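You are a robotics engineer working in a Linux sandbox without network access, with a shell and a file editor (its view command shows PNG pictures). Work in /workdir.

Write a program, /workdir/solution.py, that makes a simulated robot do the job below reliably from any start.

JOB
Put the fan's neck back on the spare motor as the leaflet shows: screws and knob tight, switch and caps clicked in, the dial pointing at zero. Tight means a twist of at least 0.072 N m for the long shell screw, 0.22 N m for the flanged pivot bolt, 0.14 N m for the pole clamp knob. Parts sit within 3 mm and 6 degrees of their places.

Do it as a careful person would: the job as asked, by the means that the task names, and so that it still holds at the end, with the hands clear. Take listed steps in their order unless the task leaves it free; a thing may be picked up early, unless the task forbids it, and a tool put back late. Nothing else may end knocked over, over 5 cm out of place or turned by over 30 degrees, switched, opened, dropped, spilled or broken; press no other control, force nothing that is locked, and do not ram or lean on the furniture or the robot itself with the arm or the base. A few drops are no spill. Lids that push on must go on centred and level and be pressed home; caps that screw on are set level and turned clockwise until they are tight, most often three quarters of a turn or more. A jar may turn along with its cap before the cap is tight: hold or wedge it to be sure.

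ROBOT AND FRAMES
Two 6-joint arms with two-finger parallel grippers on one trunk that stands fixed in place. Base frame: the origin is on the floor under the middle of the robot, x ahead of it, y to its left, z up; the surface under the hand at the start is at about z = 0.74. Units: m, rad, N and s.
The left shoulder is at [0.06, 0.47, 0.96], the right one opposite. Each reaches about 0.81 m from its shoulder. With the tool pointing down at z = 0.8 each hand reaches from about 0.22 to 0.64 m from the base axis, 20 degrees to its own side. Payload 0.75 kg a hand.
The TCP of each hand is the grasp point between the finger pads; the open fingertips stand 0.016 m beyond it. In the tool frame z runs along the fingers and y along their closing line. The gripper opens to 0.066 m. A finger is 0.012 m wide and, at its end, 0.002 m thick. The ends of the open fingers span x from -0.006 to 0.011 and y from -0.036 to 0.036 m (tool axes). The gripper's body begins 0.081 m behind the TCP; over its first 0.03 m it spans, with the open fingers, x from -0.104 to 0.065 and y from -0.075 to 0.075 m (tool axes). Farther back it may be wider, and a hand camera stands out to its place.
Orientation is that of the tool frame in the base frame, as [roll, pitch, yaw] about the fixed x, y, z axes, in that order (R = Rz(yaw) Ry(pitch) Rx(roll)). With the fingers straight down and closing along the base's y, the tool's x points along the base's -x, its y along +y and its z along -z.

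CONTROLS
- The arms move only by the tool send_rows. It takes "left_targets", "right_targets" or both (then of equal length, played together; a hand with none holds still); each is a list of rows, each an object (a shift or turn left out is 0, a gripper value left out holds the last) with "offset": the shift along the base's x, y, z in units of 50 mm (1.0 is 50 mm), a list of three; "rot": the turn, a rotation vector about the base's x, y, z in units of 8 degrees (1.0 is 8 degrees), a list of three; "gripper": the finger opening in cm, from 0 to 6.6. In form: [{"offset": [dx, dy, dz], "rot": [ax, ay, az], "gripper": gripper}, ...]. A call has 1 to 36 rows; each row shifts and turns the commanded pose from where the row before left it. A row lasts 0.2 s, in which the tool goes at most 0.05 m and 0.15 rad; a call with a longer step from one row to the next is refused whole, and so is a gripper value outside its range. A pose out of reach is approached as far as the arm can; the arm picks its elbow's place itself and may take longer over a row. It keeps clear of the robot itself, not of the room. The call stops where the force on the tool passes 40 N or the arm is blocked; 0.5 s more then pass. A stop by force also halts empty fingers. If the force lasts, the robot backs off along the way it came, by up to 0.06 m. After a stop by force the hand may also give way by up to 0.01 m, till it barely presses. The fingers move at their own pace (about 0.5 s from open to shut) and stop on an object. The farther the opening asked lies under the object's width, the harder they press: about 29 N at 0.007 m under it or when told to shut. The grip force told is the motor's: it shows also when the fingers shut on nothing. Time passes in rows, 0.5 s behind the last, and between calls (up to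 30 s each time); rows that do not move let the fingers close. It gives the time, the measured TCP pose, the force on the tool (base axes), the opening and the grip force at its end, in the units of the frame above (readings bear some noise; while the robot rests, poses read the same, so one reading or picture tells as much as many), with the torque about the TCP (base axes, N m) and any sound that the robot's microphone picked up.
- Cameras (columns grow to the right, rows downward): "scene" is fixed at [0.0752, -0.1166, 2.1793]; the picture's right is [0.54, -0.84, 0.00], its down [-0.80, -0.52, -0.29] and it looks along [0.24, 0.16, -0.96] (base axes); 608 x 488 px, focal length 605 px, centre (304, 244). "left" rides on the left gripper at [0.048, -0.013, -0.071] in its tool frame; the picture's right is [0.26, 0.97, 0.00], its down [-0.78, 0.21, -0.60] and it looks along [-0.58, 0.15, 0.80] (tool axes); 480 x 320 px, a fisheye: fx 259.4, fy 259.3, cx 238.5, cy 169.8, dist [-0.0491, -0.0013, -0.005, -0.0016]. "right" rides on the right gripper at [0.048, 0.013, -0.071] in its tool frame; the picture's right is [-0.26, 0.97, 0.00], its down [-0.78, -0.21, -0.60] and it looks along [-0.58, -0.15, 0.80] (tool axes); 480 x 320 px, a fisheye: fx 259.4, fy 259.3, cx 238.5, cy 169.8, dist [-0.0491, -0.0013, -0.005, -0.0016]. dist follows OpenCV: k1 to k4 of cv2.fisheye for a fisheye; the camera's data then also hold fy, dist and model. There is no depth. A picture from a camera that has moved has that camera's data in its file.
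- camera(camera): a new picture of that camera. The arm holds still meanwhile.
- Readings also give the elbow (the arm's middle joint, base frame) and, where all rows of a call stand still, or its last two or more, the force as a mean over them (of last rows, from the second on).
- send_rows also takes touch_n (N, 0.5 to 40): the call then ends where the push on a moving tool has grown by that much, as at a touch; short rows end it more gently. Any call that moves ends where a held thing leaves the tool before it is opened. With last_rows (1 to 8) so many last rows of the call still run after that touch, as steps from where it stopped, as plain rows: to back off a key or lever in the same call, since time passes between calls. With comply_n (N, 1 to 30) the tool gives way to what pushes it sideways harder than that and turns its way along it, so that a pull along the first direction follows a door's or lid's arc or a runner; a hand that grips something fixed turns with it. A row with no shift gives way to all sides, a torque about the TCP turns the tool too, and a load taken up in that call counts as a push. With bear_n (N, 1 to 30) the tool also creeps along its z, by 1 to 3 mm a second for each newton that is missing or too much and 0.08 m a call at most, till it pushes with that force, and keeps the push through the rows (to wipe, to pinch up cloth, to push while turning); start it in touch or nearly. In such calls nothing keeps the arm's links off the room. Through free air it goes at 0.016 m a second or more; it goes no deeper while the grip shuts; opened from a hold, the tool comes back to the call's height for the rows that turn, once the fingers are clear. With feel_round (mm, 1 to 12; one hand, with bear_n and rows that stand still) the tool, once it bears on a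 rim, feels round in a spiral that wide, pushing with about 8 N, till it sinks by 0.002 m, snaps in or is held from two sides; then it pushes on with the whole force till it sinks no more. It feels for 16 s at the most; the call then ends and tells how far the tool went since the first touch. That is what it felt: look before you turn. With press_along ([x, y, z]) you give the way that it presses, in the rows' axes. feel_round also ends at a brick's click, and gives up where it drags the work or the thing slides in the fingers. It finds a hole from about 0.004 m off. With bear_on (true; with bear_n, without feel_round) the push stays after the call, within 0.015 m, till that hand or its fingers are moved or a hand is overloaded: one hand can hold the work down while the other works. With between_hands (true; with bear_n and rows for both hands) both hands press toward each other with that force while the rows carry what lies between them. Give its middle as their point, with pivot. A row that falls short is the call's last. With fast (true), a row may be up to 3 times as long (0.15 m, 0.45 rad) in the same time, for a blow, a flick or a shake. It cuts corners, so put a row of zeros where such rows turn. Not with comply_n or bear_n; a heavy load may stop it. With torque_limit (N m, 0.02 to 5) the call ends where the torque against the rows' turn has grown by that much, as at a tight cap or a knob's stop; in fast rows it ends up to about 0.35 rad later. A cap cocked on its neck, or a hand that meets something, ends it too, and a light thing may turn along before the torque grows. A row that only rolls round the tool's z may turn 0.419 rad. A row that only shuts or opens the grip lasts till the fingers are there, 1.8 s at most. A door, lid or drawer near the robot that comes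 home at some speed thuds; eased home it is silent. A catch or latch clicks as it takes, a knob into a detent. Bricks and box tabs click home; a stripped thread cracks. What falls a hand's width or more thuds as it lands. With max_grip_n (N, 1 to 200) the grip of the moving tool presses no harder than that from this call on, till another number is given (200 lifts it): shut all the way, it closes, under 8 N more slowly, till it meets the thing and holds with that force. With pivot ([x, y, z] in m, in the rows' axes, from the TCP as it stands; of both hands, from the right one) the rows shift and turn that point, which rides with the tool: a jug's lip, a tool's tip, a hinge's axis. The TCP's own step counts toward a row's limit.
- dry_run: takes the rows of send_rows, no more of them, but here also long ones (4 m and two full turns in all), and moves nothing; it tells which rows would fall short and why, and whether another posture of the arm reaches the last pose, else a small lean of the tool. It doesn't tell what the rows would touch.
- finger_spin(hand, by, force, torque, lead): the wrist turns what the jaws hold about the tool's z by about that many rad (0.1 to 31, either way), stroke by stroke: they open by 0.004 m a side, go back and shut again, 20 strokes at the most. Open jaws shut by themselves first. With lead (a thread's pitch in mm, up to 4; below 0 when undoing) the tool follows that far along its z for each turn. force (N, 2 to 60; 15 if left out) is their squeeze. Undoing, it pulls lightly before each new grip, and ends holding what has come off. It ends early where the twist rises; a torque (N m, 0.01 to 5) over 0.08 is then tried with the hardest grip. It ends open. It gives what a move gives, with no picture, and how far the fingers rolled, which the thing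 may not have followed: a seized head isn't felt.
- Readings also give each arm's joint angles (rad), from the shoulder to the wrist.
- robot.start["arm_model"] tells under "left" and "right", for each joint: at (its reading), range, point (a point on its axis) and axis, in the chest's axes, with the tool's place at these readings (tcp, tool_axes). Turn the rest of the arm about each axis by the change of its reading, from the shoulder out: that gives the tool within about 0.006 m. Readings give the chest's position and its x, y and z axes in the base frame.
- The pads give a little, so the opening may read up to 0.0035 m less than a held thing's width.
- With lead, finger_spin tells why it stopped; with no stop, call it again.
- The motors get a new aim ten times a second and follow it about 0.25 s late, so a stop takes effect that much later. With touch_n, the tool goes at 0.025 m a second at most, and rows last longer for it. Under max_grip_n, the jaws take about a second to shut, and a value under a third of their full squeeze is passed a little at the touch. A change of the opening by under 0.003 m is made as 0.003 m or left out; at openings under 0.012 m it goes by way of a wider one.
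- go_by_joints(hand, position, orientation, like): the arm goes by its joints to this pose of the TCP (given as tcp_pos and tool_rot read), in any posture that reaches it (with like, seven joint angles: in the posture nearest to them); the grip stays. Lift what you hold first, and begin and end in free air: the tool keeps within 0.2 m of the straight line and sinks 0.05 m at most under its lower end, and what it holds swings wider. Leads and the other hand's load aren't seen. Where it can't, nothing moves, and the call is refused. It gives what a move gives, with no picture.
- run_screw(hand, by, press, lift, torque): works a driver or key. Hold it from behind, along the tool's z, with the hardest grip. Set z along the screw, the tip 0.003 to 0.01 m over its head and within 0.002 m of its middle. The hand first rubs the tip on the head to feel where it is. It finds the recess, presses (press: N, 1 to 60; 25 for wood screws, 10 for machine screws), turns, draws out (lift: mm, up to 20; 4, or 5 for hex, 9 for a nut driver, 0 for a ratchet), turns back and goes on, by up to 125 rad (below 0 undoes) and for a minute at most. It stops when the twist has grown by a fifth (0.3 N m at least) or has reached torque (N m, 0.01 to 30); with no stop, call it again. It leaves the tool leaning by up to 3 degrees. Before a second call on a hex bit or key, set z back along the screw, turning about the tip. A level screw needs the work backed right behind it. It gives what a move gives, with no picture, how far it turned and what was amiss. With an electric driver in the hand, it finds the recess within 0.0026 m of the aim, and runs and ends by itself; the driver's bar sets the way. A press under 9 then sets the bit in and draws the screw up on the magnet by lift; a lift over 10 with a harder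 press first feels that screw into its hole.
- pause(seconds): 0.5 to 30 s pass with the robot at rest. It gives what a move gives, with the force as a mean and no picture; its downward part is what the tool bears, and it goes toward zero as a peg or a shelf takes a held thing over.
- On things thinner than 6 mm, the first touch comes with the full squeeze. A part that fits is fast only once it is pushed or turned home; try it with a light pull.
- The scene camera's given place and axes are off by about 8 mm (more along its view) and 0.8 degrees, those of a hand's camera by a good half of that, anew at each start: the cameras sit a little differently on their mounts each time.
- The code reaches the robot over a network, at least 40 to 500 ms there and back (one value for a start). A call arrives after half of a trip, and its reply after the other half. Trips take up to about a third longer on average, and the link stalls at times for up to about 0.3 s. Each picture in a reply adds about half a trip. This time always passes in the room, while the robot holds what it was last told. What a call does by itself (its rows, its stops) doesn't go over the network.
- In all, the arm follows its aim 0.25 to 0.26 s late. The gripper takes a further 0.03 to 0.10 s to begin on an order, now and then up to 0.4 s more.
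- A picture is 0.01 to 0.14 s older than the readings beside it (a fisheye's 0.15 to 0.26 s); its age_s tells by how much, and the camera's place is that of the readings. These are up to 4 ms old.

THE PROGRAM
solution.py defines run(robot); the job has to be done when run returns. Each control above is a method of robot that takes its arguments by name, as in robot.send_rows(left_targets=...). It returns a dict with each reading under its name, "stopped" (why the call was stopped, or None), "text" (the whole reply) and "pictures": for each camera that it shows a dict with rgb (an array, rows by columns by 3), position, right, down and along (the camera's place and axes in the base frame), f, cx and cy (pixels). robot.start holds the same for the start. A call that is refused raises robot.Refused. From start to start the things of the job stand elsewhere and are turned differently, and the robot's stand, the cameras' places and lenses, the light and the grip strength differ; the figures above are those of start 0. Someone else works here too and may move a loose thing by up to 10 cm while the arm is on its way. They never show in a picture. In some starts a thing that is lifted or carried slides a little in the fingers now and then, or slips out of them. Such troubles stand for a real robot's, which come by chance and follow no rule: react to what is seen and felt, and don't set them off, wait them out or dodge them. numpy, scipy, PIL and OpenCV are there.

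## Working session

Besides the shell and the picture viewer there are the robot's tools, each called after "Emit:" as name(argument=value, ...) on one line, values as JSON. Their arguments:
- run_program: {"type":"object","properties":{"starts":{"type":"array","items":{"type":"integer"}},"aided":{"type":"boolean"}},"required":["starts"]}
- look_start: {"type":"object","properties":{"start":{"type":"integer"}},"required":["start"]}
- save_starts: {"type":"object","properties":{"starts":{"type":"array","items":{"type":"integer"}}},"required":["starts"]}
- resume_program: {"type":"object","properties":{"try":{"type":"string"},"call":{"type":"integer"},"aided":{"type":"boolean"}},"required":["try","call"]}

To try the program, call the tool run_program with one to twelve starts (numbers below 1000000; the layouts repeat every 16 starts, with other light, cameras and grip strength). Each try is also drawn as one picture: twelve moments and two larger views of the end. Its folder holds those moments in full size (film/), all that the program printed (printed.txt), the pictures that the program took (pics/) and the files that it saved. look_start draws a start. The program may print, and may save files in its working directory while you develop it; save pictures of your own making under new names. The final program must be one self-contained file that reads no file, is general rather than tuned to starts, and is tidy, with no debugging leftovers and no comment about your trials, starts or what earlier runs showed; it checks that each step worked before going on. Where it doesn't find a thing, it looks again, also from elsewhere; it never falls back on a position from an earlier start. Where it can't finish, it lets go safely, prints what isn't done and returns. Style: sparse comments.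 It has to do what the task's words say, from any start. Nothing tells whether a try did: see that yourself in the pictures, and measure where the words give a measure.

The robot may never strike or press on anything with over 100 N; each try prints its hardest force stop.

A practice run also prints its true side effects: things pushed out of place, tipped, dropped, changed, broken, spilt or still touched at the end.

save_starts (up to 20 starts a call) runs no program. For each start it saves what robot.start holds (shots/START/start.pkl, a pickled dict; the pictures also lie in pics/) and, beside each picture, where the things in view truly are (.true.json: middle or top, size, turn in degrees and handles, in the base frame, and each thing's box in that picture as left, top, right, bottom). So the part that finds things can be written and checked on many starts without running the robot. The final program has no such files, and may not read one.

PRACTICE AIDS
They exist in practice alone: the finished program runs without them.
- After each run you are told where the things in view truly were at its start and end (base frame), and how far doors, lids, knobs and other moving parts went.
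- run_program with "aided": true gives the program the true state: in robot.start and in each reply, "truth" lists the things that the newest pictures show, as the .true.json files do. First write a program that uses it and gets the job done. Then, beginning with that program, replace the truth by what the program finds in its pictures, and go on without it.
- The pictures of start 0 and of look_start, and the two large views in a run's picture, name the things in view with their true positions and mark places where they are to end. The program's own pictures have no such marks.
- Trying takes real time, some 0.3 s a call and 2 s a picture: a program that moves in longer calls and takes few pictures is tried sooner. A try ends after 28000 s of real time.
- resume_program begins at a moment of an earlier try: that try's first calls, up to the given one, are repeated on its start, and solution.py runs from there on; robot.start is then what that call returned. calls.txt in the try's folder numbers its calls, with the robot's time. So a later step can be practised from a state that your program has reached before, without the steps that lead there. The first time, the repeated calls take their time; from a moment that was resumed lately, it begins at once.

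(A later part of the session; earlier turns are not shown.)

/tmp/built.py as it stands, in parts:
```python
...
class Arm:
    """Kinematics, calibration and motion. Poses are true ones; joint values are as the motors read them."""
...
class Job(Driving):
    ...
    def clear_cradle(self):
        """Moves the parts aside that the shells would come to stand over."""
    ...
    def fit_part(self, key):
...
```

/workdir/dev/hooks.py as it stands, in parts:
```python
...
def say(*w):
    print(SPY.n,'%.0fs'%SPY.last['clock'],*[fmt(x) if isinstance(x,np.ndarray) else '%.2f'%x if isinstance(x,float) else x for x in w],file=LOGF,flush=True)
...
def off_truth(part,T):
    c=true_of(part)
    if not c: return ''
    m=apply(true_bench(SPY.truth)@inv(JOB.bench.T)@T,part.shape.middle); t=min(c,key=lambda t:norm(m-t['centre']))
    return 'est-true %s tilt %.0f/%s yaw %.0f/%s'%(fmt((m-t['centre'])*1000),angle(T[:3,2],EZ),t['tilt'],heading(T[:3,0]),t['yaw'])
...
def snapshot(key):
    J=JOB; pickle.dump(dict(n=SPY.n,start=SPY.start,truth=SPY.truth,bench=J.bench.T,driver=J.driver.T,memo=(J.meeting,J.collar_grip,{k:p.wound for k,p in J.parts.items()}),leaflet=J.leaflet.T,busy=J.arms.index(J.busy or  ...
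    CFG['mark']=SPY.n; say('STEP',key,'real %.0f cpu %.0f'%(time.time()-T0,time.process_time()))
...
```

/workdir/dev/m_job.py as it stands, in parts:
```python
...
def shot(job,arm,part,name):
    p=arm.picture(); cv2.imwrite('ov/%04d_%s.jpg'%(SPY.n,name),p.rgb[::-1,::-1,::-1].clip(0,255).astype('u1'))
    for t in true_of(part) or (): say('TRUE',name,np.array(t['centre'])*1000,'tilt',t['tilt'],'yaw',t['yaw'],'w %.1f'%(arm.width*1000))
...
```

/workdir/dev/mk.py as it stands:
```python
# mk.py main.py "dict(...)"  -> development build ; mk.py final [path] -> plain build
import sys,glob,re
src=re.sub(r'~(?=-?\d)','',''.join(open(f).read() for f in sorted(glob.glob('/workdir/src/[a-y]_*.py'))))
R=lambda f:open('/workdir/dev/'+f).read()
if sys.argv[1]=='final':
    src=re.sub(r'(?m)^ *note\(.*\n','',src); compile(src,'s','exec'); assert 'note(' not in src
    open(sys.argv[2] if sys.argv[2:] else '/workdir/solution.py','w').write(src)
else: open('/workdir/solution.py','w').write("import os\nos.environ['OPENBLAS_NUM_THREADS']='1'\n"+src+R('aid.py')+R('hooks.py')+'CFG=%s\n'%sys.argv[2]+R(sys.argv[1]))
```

Emit:
run_program(starts=[204,220,1052,1068], aided=true)

```text
start 204: the program ran to its end; ended at 320 s after 181 calls; force stops 0; side effects: neck sleeve is still touched; picture: runs/059_start204/film.png
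truly, at the start (base frame, m): toothed tilt ring middle [0.296, -0.024, 0.744], turned 44.0 degrees; lower neck shell middle [0.416, 0.333, 0.757], turned -118.0 degrees; black capacitor middle [0.49, -0.031, 0.755], turned -98.0 degrees; orange terminal block middle [0.303, 0.2, 0.752], turned 54.0 degrees; black pole sleeve middle [0.628, 0.032, 0.756], turned -171.0 degrees; upper neck shell middle [0.361, 0.579, 0.758], turned -83.0 degrees; red fibre washer middle [0.38, -0.013, 0.742], turned -93.0 degrees; rotary speed switch middle [0.498, 0.118, 0.754], turned 153.0 degrees; long shell screw middle [0.555, 0.008, 0.766], turned -90.0 degrees; long shell screw middle [0.555, -0.02, 0.766], turned -90.0 degrees; flanged pivot bolt middle [0.321, 0.035, 0.749], turned -100.0 degrees; grey pivot cap middle [0.442, -0.158, 0.747], turned -41.0 degrees; pointer dial middle [0.404, -0.072, 0.751], turned -119.0 degrees; rubber cord bush middle [0.403, -0.266, 0.749], turned -106.0 degrees; pole clamp knob middle [0.638, -0.11, 0.753], turned -64.0 degrees; yellow cross screwdriver middle [0.519, -0.175, 0.848], turned 83.0 degrees
truly, at the end (base frame, m): toothed tilt ring middle [0.51, 0.18, 0.802], turned 104.0 degrees; lower neck shell middle [0.416, 0.333, 0.757], turned -118.0 degrees; black capacitor middle [0.49, -0.031, 0.755], turned -98.0 degrees; black pole sleeve middle [0.592, 0.027, 0.845], turned -7.0 degrees; upper neck shell middle [0.361, 0.579, 0.758], turned -83.0 degrees; red fibre washer middle [0.38, -0.013, 0.742], turned -93.0 degrees; rotary speed switch middle [0.498, 0.118, 0.754], turned 153.0 degrees; long shell screw middle [0.555, 0.008, 0.766], turned -90.0 degrees; long shell screw middle [0.555, -0.02, 0.766], turned -90.0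 degrees; flanged pivot bolt middle [0.321, 0.035, 0.749], turned -100.0 degrees; grey pivot cap middle [0.442, -0.158, 0.747], turned -41.0 degrees; pointer dial middle [0.404, -0.072, 0.751], turned -119.0 degrees; rubber cord bush middle [0.403, -0.266, 0.749], turned -106.0 degrees; pole clamp knob middle [0.638, -0.11, 0.753], turned -64.0 degrees; yellow cross screwdriver middle [0.519, -0.175, 0.848], turned 83.0 degrees; new propeller middle [0.368, -0.566, 0.757], turned -40.0 degrees
TOOK 2
e "<string>", line 1, in <module>
  File "solution.py", line 3029, in exp_roll
    shot(job,take.arm,part,'lifted'); raise SystemExit
                                      ^^^^^^^^^^^^^^^^
SystemExit

start 220: the program ran to its end; ended at 344 s after 153 calls; force stops 0; side effects: neck sleeve is still touched; picture: runs/059_start220/film.png
truly, at the start (base frame, m): toothed tilt ring middle [0.296, -0.024, 0.744], turned 44.0 degrees; lower neck shell middle [0.416, 0.333, 0.757], turned -118.0 degrees; black capacitor middle [0.49, -0.031, 0.755], turned -98.0 degrees; orange terminal block middle [0.303, 0.2, 0.752], turned 54.0 degrees; black pole sleeve middle [0.628, 0.032, 0.756], turned -171.0 degrees; upper neck shell middle [0.361, 0.579, 0.758], turned -83.0 degrees; red fibre washer middle [0.38, -0.013, 0.742], turned -93.0 degrees; rotary speed switch middle [0.498, 0.118, 0.754], turned 153.0 degrees; long shell screw middle [0.555, 0.008, 0.766], turned -90.0 degrees; flanged pivot bolt middle [0.321, 0.035, 0.749], turned -100.0 degrees; grey pivot cap middle [0.442, -0.158, 0.747], turned -41.0 degrees; pointer dial middle [0.404, -0.072, 0.751], turned -119.0 degrees; rubber cord bush middle [0.403, -0.266, 0.749], turned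 -106.0 degrees; pole clamp knob middle [0.638, -0.11, 0.753], turned -64.0 degrees; yellow cross screwdriver middle [0.519, -0.175, 0.848], turned 83.0 degrees
truly, at the end (base frame, m): toothed tilt ring middle [0.51, 0.179, 0.802], turned 105.0 degrees; lower neck shell middle [0.416, 0.333, 0.757], turned -118.0 degrees; black capacitor middle [0.49, -0.031, 0.755], turned -98.0 degrees; orange terminal block middle [0.303, 0.2, 0.752], turned 54.0 degrees; black pole sleeve middle [0.546, 0.032, 0.822], turned -169.0 degrees; upper neck shell middle [0.361, 0.579, 0.758], turned -83.0 degrees; red fibre washer middle [0.38, -0.013, 0.742], turned -93.0 degrees; rotary speed switch middle [0.498, 0.118, 0.754], turned 153.0 degrees; flanged pivot bolt middle [0.321, 0.035, 0.749], turned -100.0 degrees; grey pivot cap middle [0.442, -0.158, 0.747], turned -41.0 degrees; pointer dial middle [0.404, -0.072, 0.751], turned -119.0 degrees; rubber cord bush middle [0.403, -0.266, 0.749], turned -106.0 degrees; pole clamp knob middle [0.638, -0.11, 0.753], turned -64.0 degrees; yellow cross screwdriver middle [0.519, -0.175, 0.848], turned 83.0 degrees; new propeller middle [0.368, -0.566, 0.757], turned -40.0 degrees; black guard pin middle [0.391, -0.76, 0.876], turned -90.0 degrees
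TOOK 1
e "<string>", line 1, in <module>
  File "solution.py", line 3029, in exp_roll
    shot(job,take.arm,part,'lifted'); raise SystemExit
                                      ^^^^^^^^^^^^^^^^
SystemExit

start 1052: the program ran to its end; ended at 336 s after 185 calls; force stops 0; side effects: neck sleeve is still touched; picture: runs/059_start1052/film.png
truly, at the start (base frame, m): toothed tilt ring middle [0.296, -0.024, 0.744], turned 44.0 degrees; lower neck shell middle [0.415, 0.333, 0.757], turned -118.0 degrees; black capacitor middle [0.49, -0.031, 0.755], turned -98.0 degrees; orange terminal block middle [0.303, 0.2, 0.752], turned 54.0 degrees; black pole sleeve middle [0.628, 0.032, 0.756], turned -171.0 degrees; upper neck shell middle [0.361, 0.579, 0.758], turned -83.0 degrees; red fibre washer middle [0.38, -0.013, 0.742], turned -93.0 degrees; rotary speed switch middle [0.498, 0.118, 0.754], turned 153.0 degrees; long shell screw middle [0.555, 0.008, 0.766], turned -90.0 degrees; long shell screw middle [0.555, -0.02, 0.766], turned -90.0 degrees; flanged pivot bolt middle [0.321, 0.035, 0.749], turned -100.0 degrees; grey pivot cap middle [0.442, -0.158, 0.747], turned -40.0 degrees; pointer dial middle [0.404, -0.072, 0.751], turned -119.0 degrees; rubber cord bush middle [0.403, -0.266, 0.749], turned -106.0 degrees; pole clamp knob middle [0.638, -0.11, 0.753], turned -64.0 degrees; yellow cross screwdriver middle [0.519, -0.175, 0.848], turned 83.0 degrees
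truly, at the end (base frame, m): toothed tilt ring middle [0.51, 0.18, 0.802], turned 105.0 degrees; lower neck shell middle [0.415, 0.333, 0.757], turned -118.0 degrees; black capacitor middle [0.49, -0.031, 0.755], turned -98.0 degrees; orange terminal block middle [0.303, 0.2, 0.752], turned 54.0 degrees; black pole sleeve middle [0.601, 0.028, 0.849], turned -144.0 degrees; upper neck shell middle [0.361, 0.579, 0.758], turned -83.0 degrees; red fibre washer middle [0.38, -0.013, 0.742], turned -93.0 degrees; rotary speed switch middle [0.498, 0.118, 0.754], turned 153.0 degrees; long shell screw middle [0.555, 0.008, 0.766], turned -90.0 degrees; long shell screw middle [0.555, -0.02, 0.766], turned -90.0 degrees; flanged pivot bolt middle [0.321, 0.035, 0.749], turned -100.0 degrees; grey pivot cap middle [0.442, -0.158, 0.747], turned -40.0 degrees; pointer dial middle [0.404, -0.072, 0.751], turned -119.0 degrees; rubber cord bush middle [0.403, -0.266, 0.749], turned -106.0 degrees; pole clamp knob middle [0.638, -0.11, 0.753], turned -64.0 degrees; yellow cross screwdriver middle [0.519, -0.175, 0.848], turned 83.0 degrees
TOOK 2
e "<string>", line 1, in <module>
  File "solution.py", line 3029, in exp_roll
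    shot(job,take.arm,part,'lifted'); raise SystemExit
                                      ^^^^^^^^^^^^^^^^
SystemExit

start 1068: the program ran to its end; ended at 317 s after 178 calls; force stops 0; side effects: neck sleeve is still touched; picture: runs/059_start1068/film.png
truly, at the start (base frame, m): toothed tilt ring middle [0.296, -0.024, 0.744], turned 44.0 degrees; lower neck shell middle [0.416, 0.333, 0.757], turned -118.0 degrees; black capacitor middle [0.49, -0.031, 0.755], turned -98.0 degrees; orange terminal block middle [0.303, 0.2, 0.752], turned 54.0 degrees; black pole sleeve middle [0.628, 0.032, 0.756], turned -171.0 degrees; upper neck shell middle [0.361, 0.579, 0.758], turned -83.0 degrees; red fibre washer middle [0.38, -0.013, 0.742], turned -93.0 degrees; rotary speed switch middle [0.498, 0.118, 0.754], turned 153.0 degrees; long shell screw middle [0.555, 0.008, 0.766], turned -90.0 degrees; long shell screw middle [0.555, -0.02, 0.766], turned -90.0 degrees; flanged pivot bolt middle [0.321, 0.035, 0.749], turned -100.0 degrees; grey pivot cap middle [0.442, -0.158, 0.747], turned -41.0 degrees; pointer dial middle [0.404, -0.072, 0.751], turned -119.0 degrees; rubber cord bush middle [0.403, -0.266, 0.749], turned -106.0 degrees; pole clamp knob middle [0.638, -0.11, 0.753], turned -64.0 degrees; yellow cross screwdriver middle [0.519, -0.175, 0.848], turned 83.0 degrees
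truly, at the end (base frame, m): toothed tilt ring middle [0.509, 0.18, 0.802], turned 104.0 degrees; lower neck shell middle [0.416, 0.333, 0.757], turned -118.0 degrees; black capacitor middle [0.49, -0.031, 0.755], turned -98.0 degrees; orange terminal block middle [0.303, 0.2, 0.752], turned 54.0 degrees; black pole sleeve middle [0.571, 0.037, 0.822], turned -145.0 degrees; upper neck shell middle [0.361, 0.579, 0.758], turned -83.0 degrees; red fibre washer middle [0.38, -0.013, 0.742], turned -93.0 degrees; rotary speed switch middle [0.498, 0.118, 0.754], turned 153.0 degrees; long shell screw middle [0.555, 0.008, 0.766], turned -90.0 degrees; long shell screw middle [0.555, -0.02, 0.766], turned -90.0 degrees; flanged pivot bolt middle [0.321, 0.035, 0.749], turned -100.0 degrees; grey pivot cap middle [0.442, -0.158, 0.747], turned -41.0 degrees; pointer dial middle [0.404, -0.072, 0.751], turned -119.0 degrees; rubber cord bush middle [0.403, -0.266, 0.749], turned -106.0 degrees; pole clamp knob middle [0.638, -0.11, 0.753], turned -64.0 degrees; yellow cross screwdriver middle [0.519, -0.175, 0.848], turned 83.0 degrees
TOOK 1
e "<string>", line 1, in <module>
  File "solution.py", line 3029, in exp_roll
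    shot(job,take.arm,part,'lifted'); raise SystemExit
                                      ^^^^^^^^^^^^^^^^
SystemExit
```

```bash
cd /workdir; for s in 204 220 1052 1068; do echo == $s; sed -n '/STEP take/,$p' runs/059_start$s/log.txt | grep -E "TRUE|route|refine|FAIL|bite|grasp|gripped|TROUBLE" | cut -c1-170; done; python - <<'EOF'
import cv2,glob,numpy as np
rows=[]
for s in (204,220,1052,1068):
    f=sorted(glob.glob('/workdir/runs/059_start%d/ov/*.jpg'%s)); g=[x for x in f if 'rake' in x][:2]+[x for x in f if 'after' in x or 'lifted' in x]
    rows.append(np.hstack([cv2.resize(cv2.imread(x),(420,280)) for x in g]))
cv2.imwrite('/tmp/a.png',np.vstack(rows))
EOF
```

```text
== 204
122 230s route pole sleeve 15.92 left via tilt 52 slope -22 w 52 open 66
126 244s refine pole sleeve n 132 score 0.69 moved -0.6,0.8,0.1 -0.5,-0.1,-1.3 est-true -0.1,0.8,0.3 tilt 90/0 yaw 89/-171.0
   s 0.9,-0.1,2.7 Fz8;131 250s gripped 0.9,-0.1,2.7 rot 0.6,-0.1,0.0 F -10.7,12.1,8.1 w 0.0 z 45.3
132 250s TRUE rake0 628.0,32.0,756.0 tilt 0 yaw -171.00 w 0.0
134 253s TRUE rake1 616.0,30.0,756.0 tilt 38 yaw -171.00 w 0.0
134 253s gripped -23.8,-5.9,1.8 rot -0.2,0.2,-0.3 F 12.9,-13.9,-11.0 w 0.0 z 44.4
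138 260s refine pole sleeve n 64 score 0.85 moved 2.7,-0.1,0.0 -0.0,-0.0,0.3 est-true 1.7,0.6,-0.1 tilt 90/45 yaw 99/-172.0
138 260s route pole sleeve 8.65 left via tilt 50 slope -16 w 52 open 66
142 272s refine pole sleeve n 205 score 0.58 moved -1.0,-0.2,0.5 -0.2,-0.0,-0.8 est-true 0.7,0.5,0.4 tilt 90/45 yaw 99/-172.0
   s 0.1,-1.6,4.4 Fz5;   s 0.2,-1.0,3.2 Fz4;   s 0.1,-0.7,1.8 Fz6;   s 0.4,-0.6,2.6 Fz3;   s 0.4,-0.6,1.5 Fz4;   s 0.7,-0.3,1.4 Fz6;   s 0.8,-0.2,1.5 Fz7;   s 1.0,-0.1,1.
158 287s TRUE rake0 617.0,30.0,756.0 tilt 43 yaw -172.00 w 0.0
160 290s TRUE rake1 588.0,25.0,756.0 tilt 150 yaw 8.00 w 0.0
160 290s gripped -23.3,-3.8,0.5 rot 0.1,-0.2,-0.3 F 18.4,-17.7,-9.2 w 0.0 z 45.8
164 298s refine pole sleeve n 77 score 0.27 moved -9.0,-2.7,-0.0 -0.0,-0.0,-3.7 est-true 7.8,1.0,-0.1 tilt 90/158 yaw 97/1.0
164 298s route pole sleeve 5.69 left via tilt 39 slope 13 w 52 open 64
164 298s bite 11.5
167 306s refine pole sleeve n 140 score 0.21 moved -2.4,-0.6,-0.0 0.3,0.0,-3.2 est-true 5.4,0.4,-0.1 tilt 90/158 yaw -86/1.0
   s 0.6,-1.3,3.7 Fz3;   s 0.9,-0.9,3.2 Fz4;   s 1.0,-0.8,3.3 Fz4;   s 0.4,0.2,1.2 Fz3;   s 0.3,1.0,-1.7 Fz5;176 315s TRUE before 589.0,25.0,756.0 tilt 158 yaw 1.00 w 66.
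178 316s TRUE after 591.0,26.0,757.0 tilt 148 yaw -7.00 w 52.8
178 316s gripped 0.6,0.5,-1.3 rot 0.5,-0.6,-0.5 F -6.7,7.7,4.1 w 52.8 z 26.6
180 319s grasp pole sleeve n 189 score 0.59 moved -5.2,2.4,2.3 12.2,-0.3,-6.4 est-true 0.7,0.4,1.3 tilt 91/147 yaw 76/-7.0
181 319s TRUE lifted 592.0,27.0,845.0 tilt 147 yaw -7.00 w 52.8
== 220
120 273s route pole sleeve 16.78 left via tilt 52 slope -19 w 52 open 66
124 289s refine pole sleeve n 98 score 0.76 moved -0.7,0.8,0.4 0.0,0.0,1.0 est-true 1.0,0.7,-0.1 tilt 90/0 yaw 95/-171.0
   s 0.5,-2.3,4.6 Fz8;   s 0.4,-1.9,2.9 Fz7;   s 0.5,-1.5,2.2 Fz7;   s 0.6,-1.5,2.6 Fz8;131 299s gripped 0.6,-1.5,2.6 rot -0.5,-0.2,-0.0 F -10.2,11.9,8.2 w 0.0 z 44.6
132 299s TRUE rake0 628.0,32.0,756.0 tilt 0 yaw -171.00 w 0.0
134 302s TRUE rake1 619.0,31.0,756.0 tilt 30 yaw -171.00 w 0.0
134 302s gripped -23.6,-3.9,0.7 rot 0.0,0.3,-0.0 F 14.8,-14.3,-9.7 w 0.0 z 42.8
138 310s refine pole sleeve n 191 score 0.60 moved 0.2,-2.0,-0.0 0.0,0.0,1.2 est-true 0.3,0.1,-0.1 tilt 90/45 yaw -80/-170.0
138 310s route pole sleeve 8.07 left via tilt 48 slope 14 w 52 open 65
138 310s bite 8.5
141 326s refine pole sleeve n 206 score 0.63 moved 1.3,0.3,-0.0 0.3,0.0,-0.6 est-true 1.6,0.3,-0.1 tilt 90/45 yaw -80/-170.0
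   s 1.3,-0.9,3.9 Fz5;   s 0.3,0.2,0.6 Fz3;148 335s TRUE before 617.0,29.0,756.0 tilt 45 yaw -170.00 w 65.9
150 338s TRUE after 617.0,31.0,756.0 tilt 45 yaw -170.00 w 49.7
150 338s gripped 0.3,-1.1,1.8 rot 0.1,-0.1,-0.3 F -14.3,14.9,6.6 w 49.7 z 28.4
152 343s grasp pole sleeve n 140 score 0.36 moved 0.1,-0.1,0.0 -0.9,0.4,1.7 est-true 1.7,-4.2,-1.0 tilt 105/46 yaw 99/-169.0
153 343s TRUE lifted 546.0,32.0,822.0 tilt 46 yaw -169.00 w 49.6
== 1052
132 252s route pole sleeve 14.77 left via tilt 53 slope -21 w 52 open 66
136 268s refine pole sleeve n 83 score 0.63 moved -0.3,0.2,0.3 -0.0,-0.0,-0.8 est-true 0.6,0.9,-0.1 tilt 90/0 yaw 101/-171.0
   s 0.9,-1.6,5.3 Fz8;   s 1.1,-1.3,5.3 Fz7;   s 0.8,-1.3,3.1 Fz7;   s 1.2,-1.8,3.7 Fz5;   s 1.2,-2.0,3.4 Fz8;   s 1.7,-1.2,3.4 Fz6;   s 1.9,-1.3,2.9 Fz9;146 279s gripped
147 279s TRUE rake0 628.0,33.0,756.0 tilt 1 yaw -171.00 w 0.0
149 282s TRUE rake1 615.0,30.0,756.0 tilt 47 yaw -171.00 w 0.0
149 282s gripped -24.1,-5.9,3.6 rot -0.2,-0.1,-0.5 F 12.3,-12.0,-9.4 w 0.0 z 43.6
153 288s refine pole sleeve n 176 score 0.44 moved 7.6,0.5,0.0 0.0,0.0,0.2 est-true 0.4,-0.7,-0.1 tilt 90/15 yaw -80/-171.0
153 288s route pole sleeve 9.54 left via tilt 52 slope -19 w 52 open 66
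157 300s refine pole sleeve n 196 score 0.46 moved -0.1,0.0,0.3 0.2,0.0,-0.3 est-true 0.3,-0.7,0.2 tilt 90/15 yaw -80/-171.0
   s -0.1,-0.6,2.2 Fz2;   s -0.8,-2.1,2.6 Fz5;   s -1.7,-1.7,-0.1 Fz2;163 308s gripped -1.7,-1.7,-0.1 rot -0.4,-0.1,-0.2 F 2.2,-2.4,2.1 w 0.0 z 43.2
164 308s TRUE rake0 602.0,28.0,756.0 tilt 94 yaw 9.00 w 0.0
166 310s TRUE rake1 599.0,28.0,756.0 tilt 91 yaw 9.00 w 0.0
166 310s gripped -22.0,-4.4,2.6 rot -0.5,-0.1,-0.2 F 16.8,-17.6,-10.1 w 0.0 z 45.9
170 315s refine pole sleeve n 103 score 0.78 moved -14.8,-3.5,-0.0 -0.0,-0.0,-0.1 est-true 0.6,1.1,-0.1 tilt 90/90 yaw 99/120.0
170 315s route pole sleeve 5.28 left via tilt 42 slope -13 w 52 open 64
170 315s bite 16.0
173 323s refine pole sleeve n 81 score 0.72 moved 0.2,-1.0,0.1 -0.1,-0.0,-0.1 est-true 0.8,0.1,-0.0 tilt 90/90 yaw 99/120.0
   s -0.2,-0.2,1.6 Fz5;   s -0.1,-0.6,1.8 Fz5;   s -1.0,0.2,-0.5 Fz2;180 330s TRUE before 597.0,25.0,756.0 tilt 90 yaw 120.00 w 65.9
182 332s TRUE after 600.0,28.0,760.0 tilt 73 yaw -146.00 w 49.0
182 332s gripped -1.0,-0.1,-0.9 rot 0.2,0.4,-0.0 F -9.4,9.6,4.9 w 49.0 z 27.5
184 335s grasp pole sleeve n 151 score 0.11 moved 1.0,0.5,0.4 0.6,-0.5,-2.2 est-true -1.0,-0.8,-5.1 tilt 102/73 yaw 110/-144.0
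185 335s TRUE lifted 601.0,28.0,849.0 tilt 73 yaw -144.00 w 49.0
== 1068
117 238s route pole sleeve 16.92 left via tilt 53 slope -22 w 52 open 66
121 253s refine pole sleeve n 91 score 0.75 moved -0.1,0.3,0.8 0.1,0.0,0.0 est-true 1.2,0.7,0.3 tilt 90/0 yaw -78/-171.0
   s 1.6,-0.5,3.3 Fz7;   s 1.4,-0.5,1.2 Fz8;   s 1.4,-0.8,2.2 Fz4;   s 1.2,-0.5,0.9 Fz6;   s 1.6,-0.5,1.4 Fz9;129 261s gripped 1.6,-0.5,1.4 rot -0.3,-0.4,-0.1 F -9.3,8.2,
130 261s TRUE rake0 629.0,32.0,756.0 tilt 1 yaw -171.00 w 0.0
132 264s TRUE rake1 618.0,31.0,756.0 tilt 32 yaw -171.00 w 0.0
132 264s gripped -22.7,-5.9,2.6 rot -0.3,-0.2,-0.3 F 14.7,-14.6,-10.3 w 0.0 z 45.0
136 268s refine pole sleeve n 76 score 0.86 moved 0.3,0.6,0.0 -0.0,-0.0,-1.3 est-true -0.3,1.3,-0.1 tilt 90/39 yaw 100/-172.0
136 268s route pole sleeve 7.38 left via tilt 45 slope 16 w 52 open 65
136 268s bite 8.5
139 283s refine pole sleeve n 148 score 0.61 moved 1.2,-0.6,-0.1 0.4,0.1,-0.1 est-true 0.9,0.7,-0.2 tilt 90/39 yaw -81/-172.0
142 286s gripped 0.2,0.0,-0.4 rot -0.4,-0.1,0.2 F 11.0,-12.3,-2.6 w 65.9 z 61.1
146 289s gripped 0.5,0.2,-0.1 rot 0.0,-0.2,-0.1 F 7.0,-6.9,-2.8 w 65.9 z 56.3
153 295s gripped 0.5,-0.2,1.0 rot -0.0,0.0,-0.0 F 0.4,-1.7,-0.7 w 65.9 z 52.1
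160 301s gripped 0.6,0.1,0.5 rot -0.1,-0.1,0.0 F -10.5,9.4,4.5 w 65.9 z 46.4
164 304s gripped -0.3,-0.4,-0.1 rot 0.0,0.2,-0.2 F -6.6,5.2,-1.4 w 65.9 z 40.6
165 305s gripped 0.4,0.3,-0.1 rot -0.2,-0.2,0.1 F -8.8,9.3,4.0 w 65.9 z 35.2
   s 1.0,-0.5,4.4 Fz7;   s 1.0,-0.3,3.2 Fz6;   s 1.4,-1.0,3.4 Fz3;   s 0.7,-2.4,3.7 Fz3;   s 0.9,-2.3,3.9 Fz5;   s -0.2,-1.4,-1.5 Fz6;173 311s TRUE before 618.0,30.0,756.
175 313s TRUE after 615.0,34.0,758.0 tilt 65 yaw -145.00 w 48.3
175 313s gripped -1.0,-2.6,-1.6 rot 0.0,-0.1,-0.4 F 1.7,-1.5,2.5 w 48.3 z 23.3
177 317s grasp pole sleeve n 171 score 0.13 moved 0.6,1.3,6.9 -3.6,-3.2,-9.5 est-true 4.3,-4.2,4.1 tilt 110/65 yaw 88/-145.0
178 317s TRUE lifted 571.0,37.0,822.0 tilt 65 yaw -145.00 w 48.3
```

View /tmp/a.png

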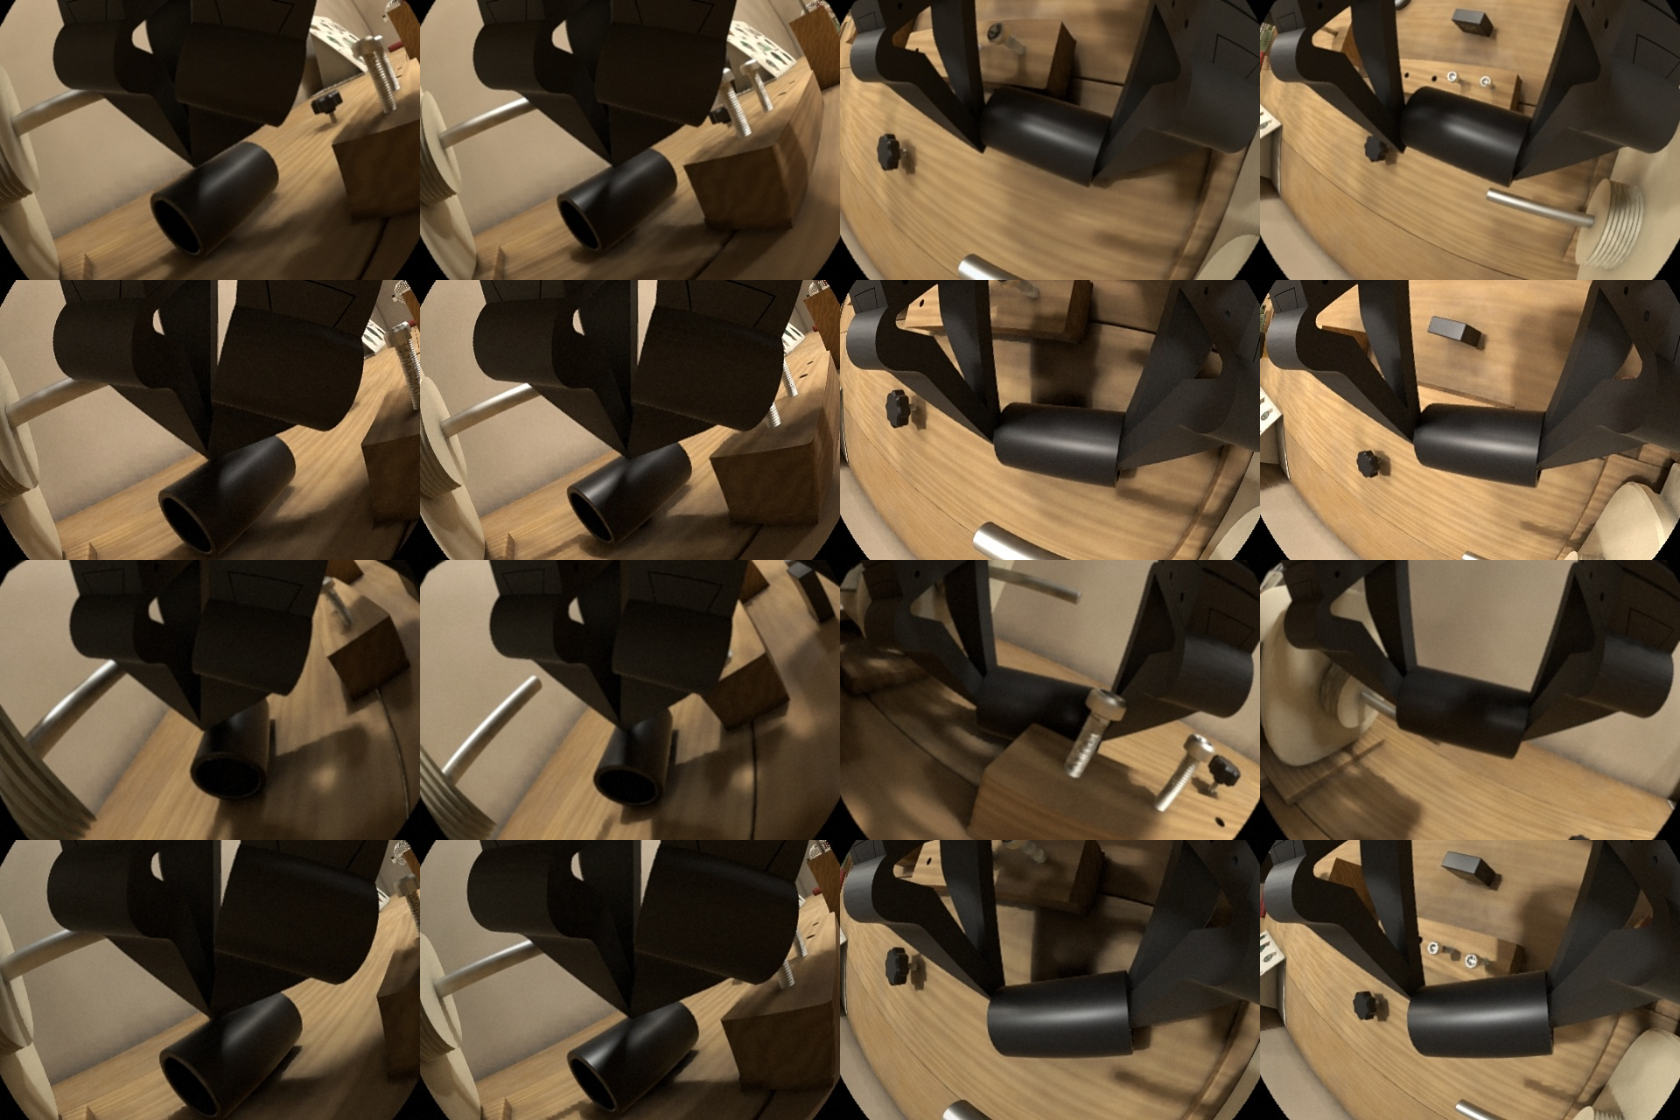

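```bash
cd /workdir/dev; export OMP_NUM_THREADS=1 OPENBLAS_NUM_THREADS=1 PYTHONPATH=.:$PYTHONPATH
cat >> m_job.py <<'EOF'
def exp_clear(job):
    import sys
    job.fit_part('ring')
    part,grip,glide=job.parts['sleeve'],Arm.grip,Arm.glide
    def new(arm,opening,*a,**k):
        grip(arm,opening,*a,**k)
        if sys._getframe(1).f_code.co_name=='take' and opening==0: shot(job,arm,part,'after')
    def new_glide(arm,*a,**k):
        glide(arm,*a,**k)
        if sys._getframe(1).f_code.co_name=='roll_nearer': shot(job,arm,part,'rake1')
    Arm.grip,Arm.glide=new,new_glide
    snapshot('take'); job.clear_cradle(); say('SLEEVE',off_truth(part,part.T)); print('at',(part.T[:3,3]*1000).round())
EOF
python mk.py m_job.py "dict(limit=1500, calls=900, steps=[], first='exp_clear(job)')"
```

```text
(no output)
```

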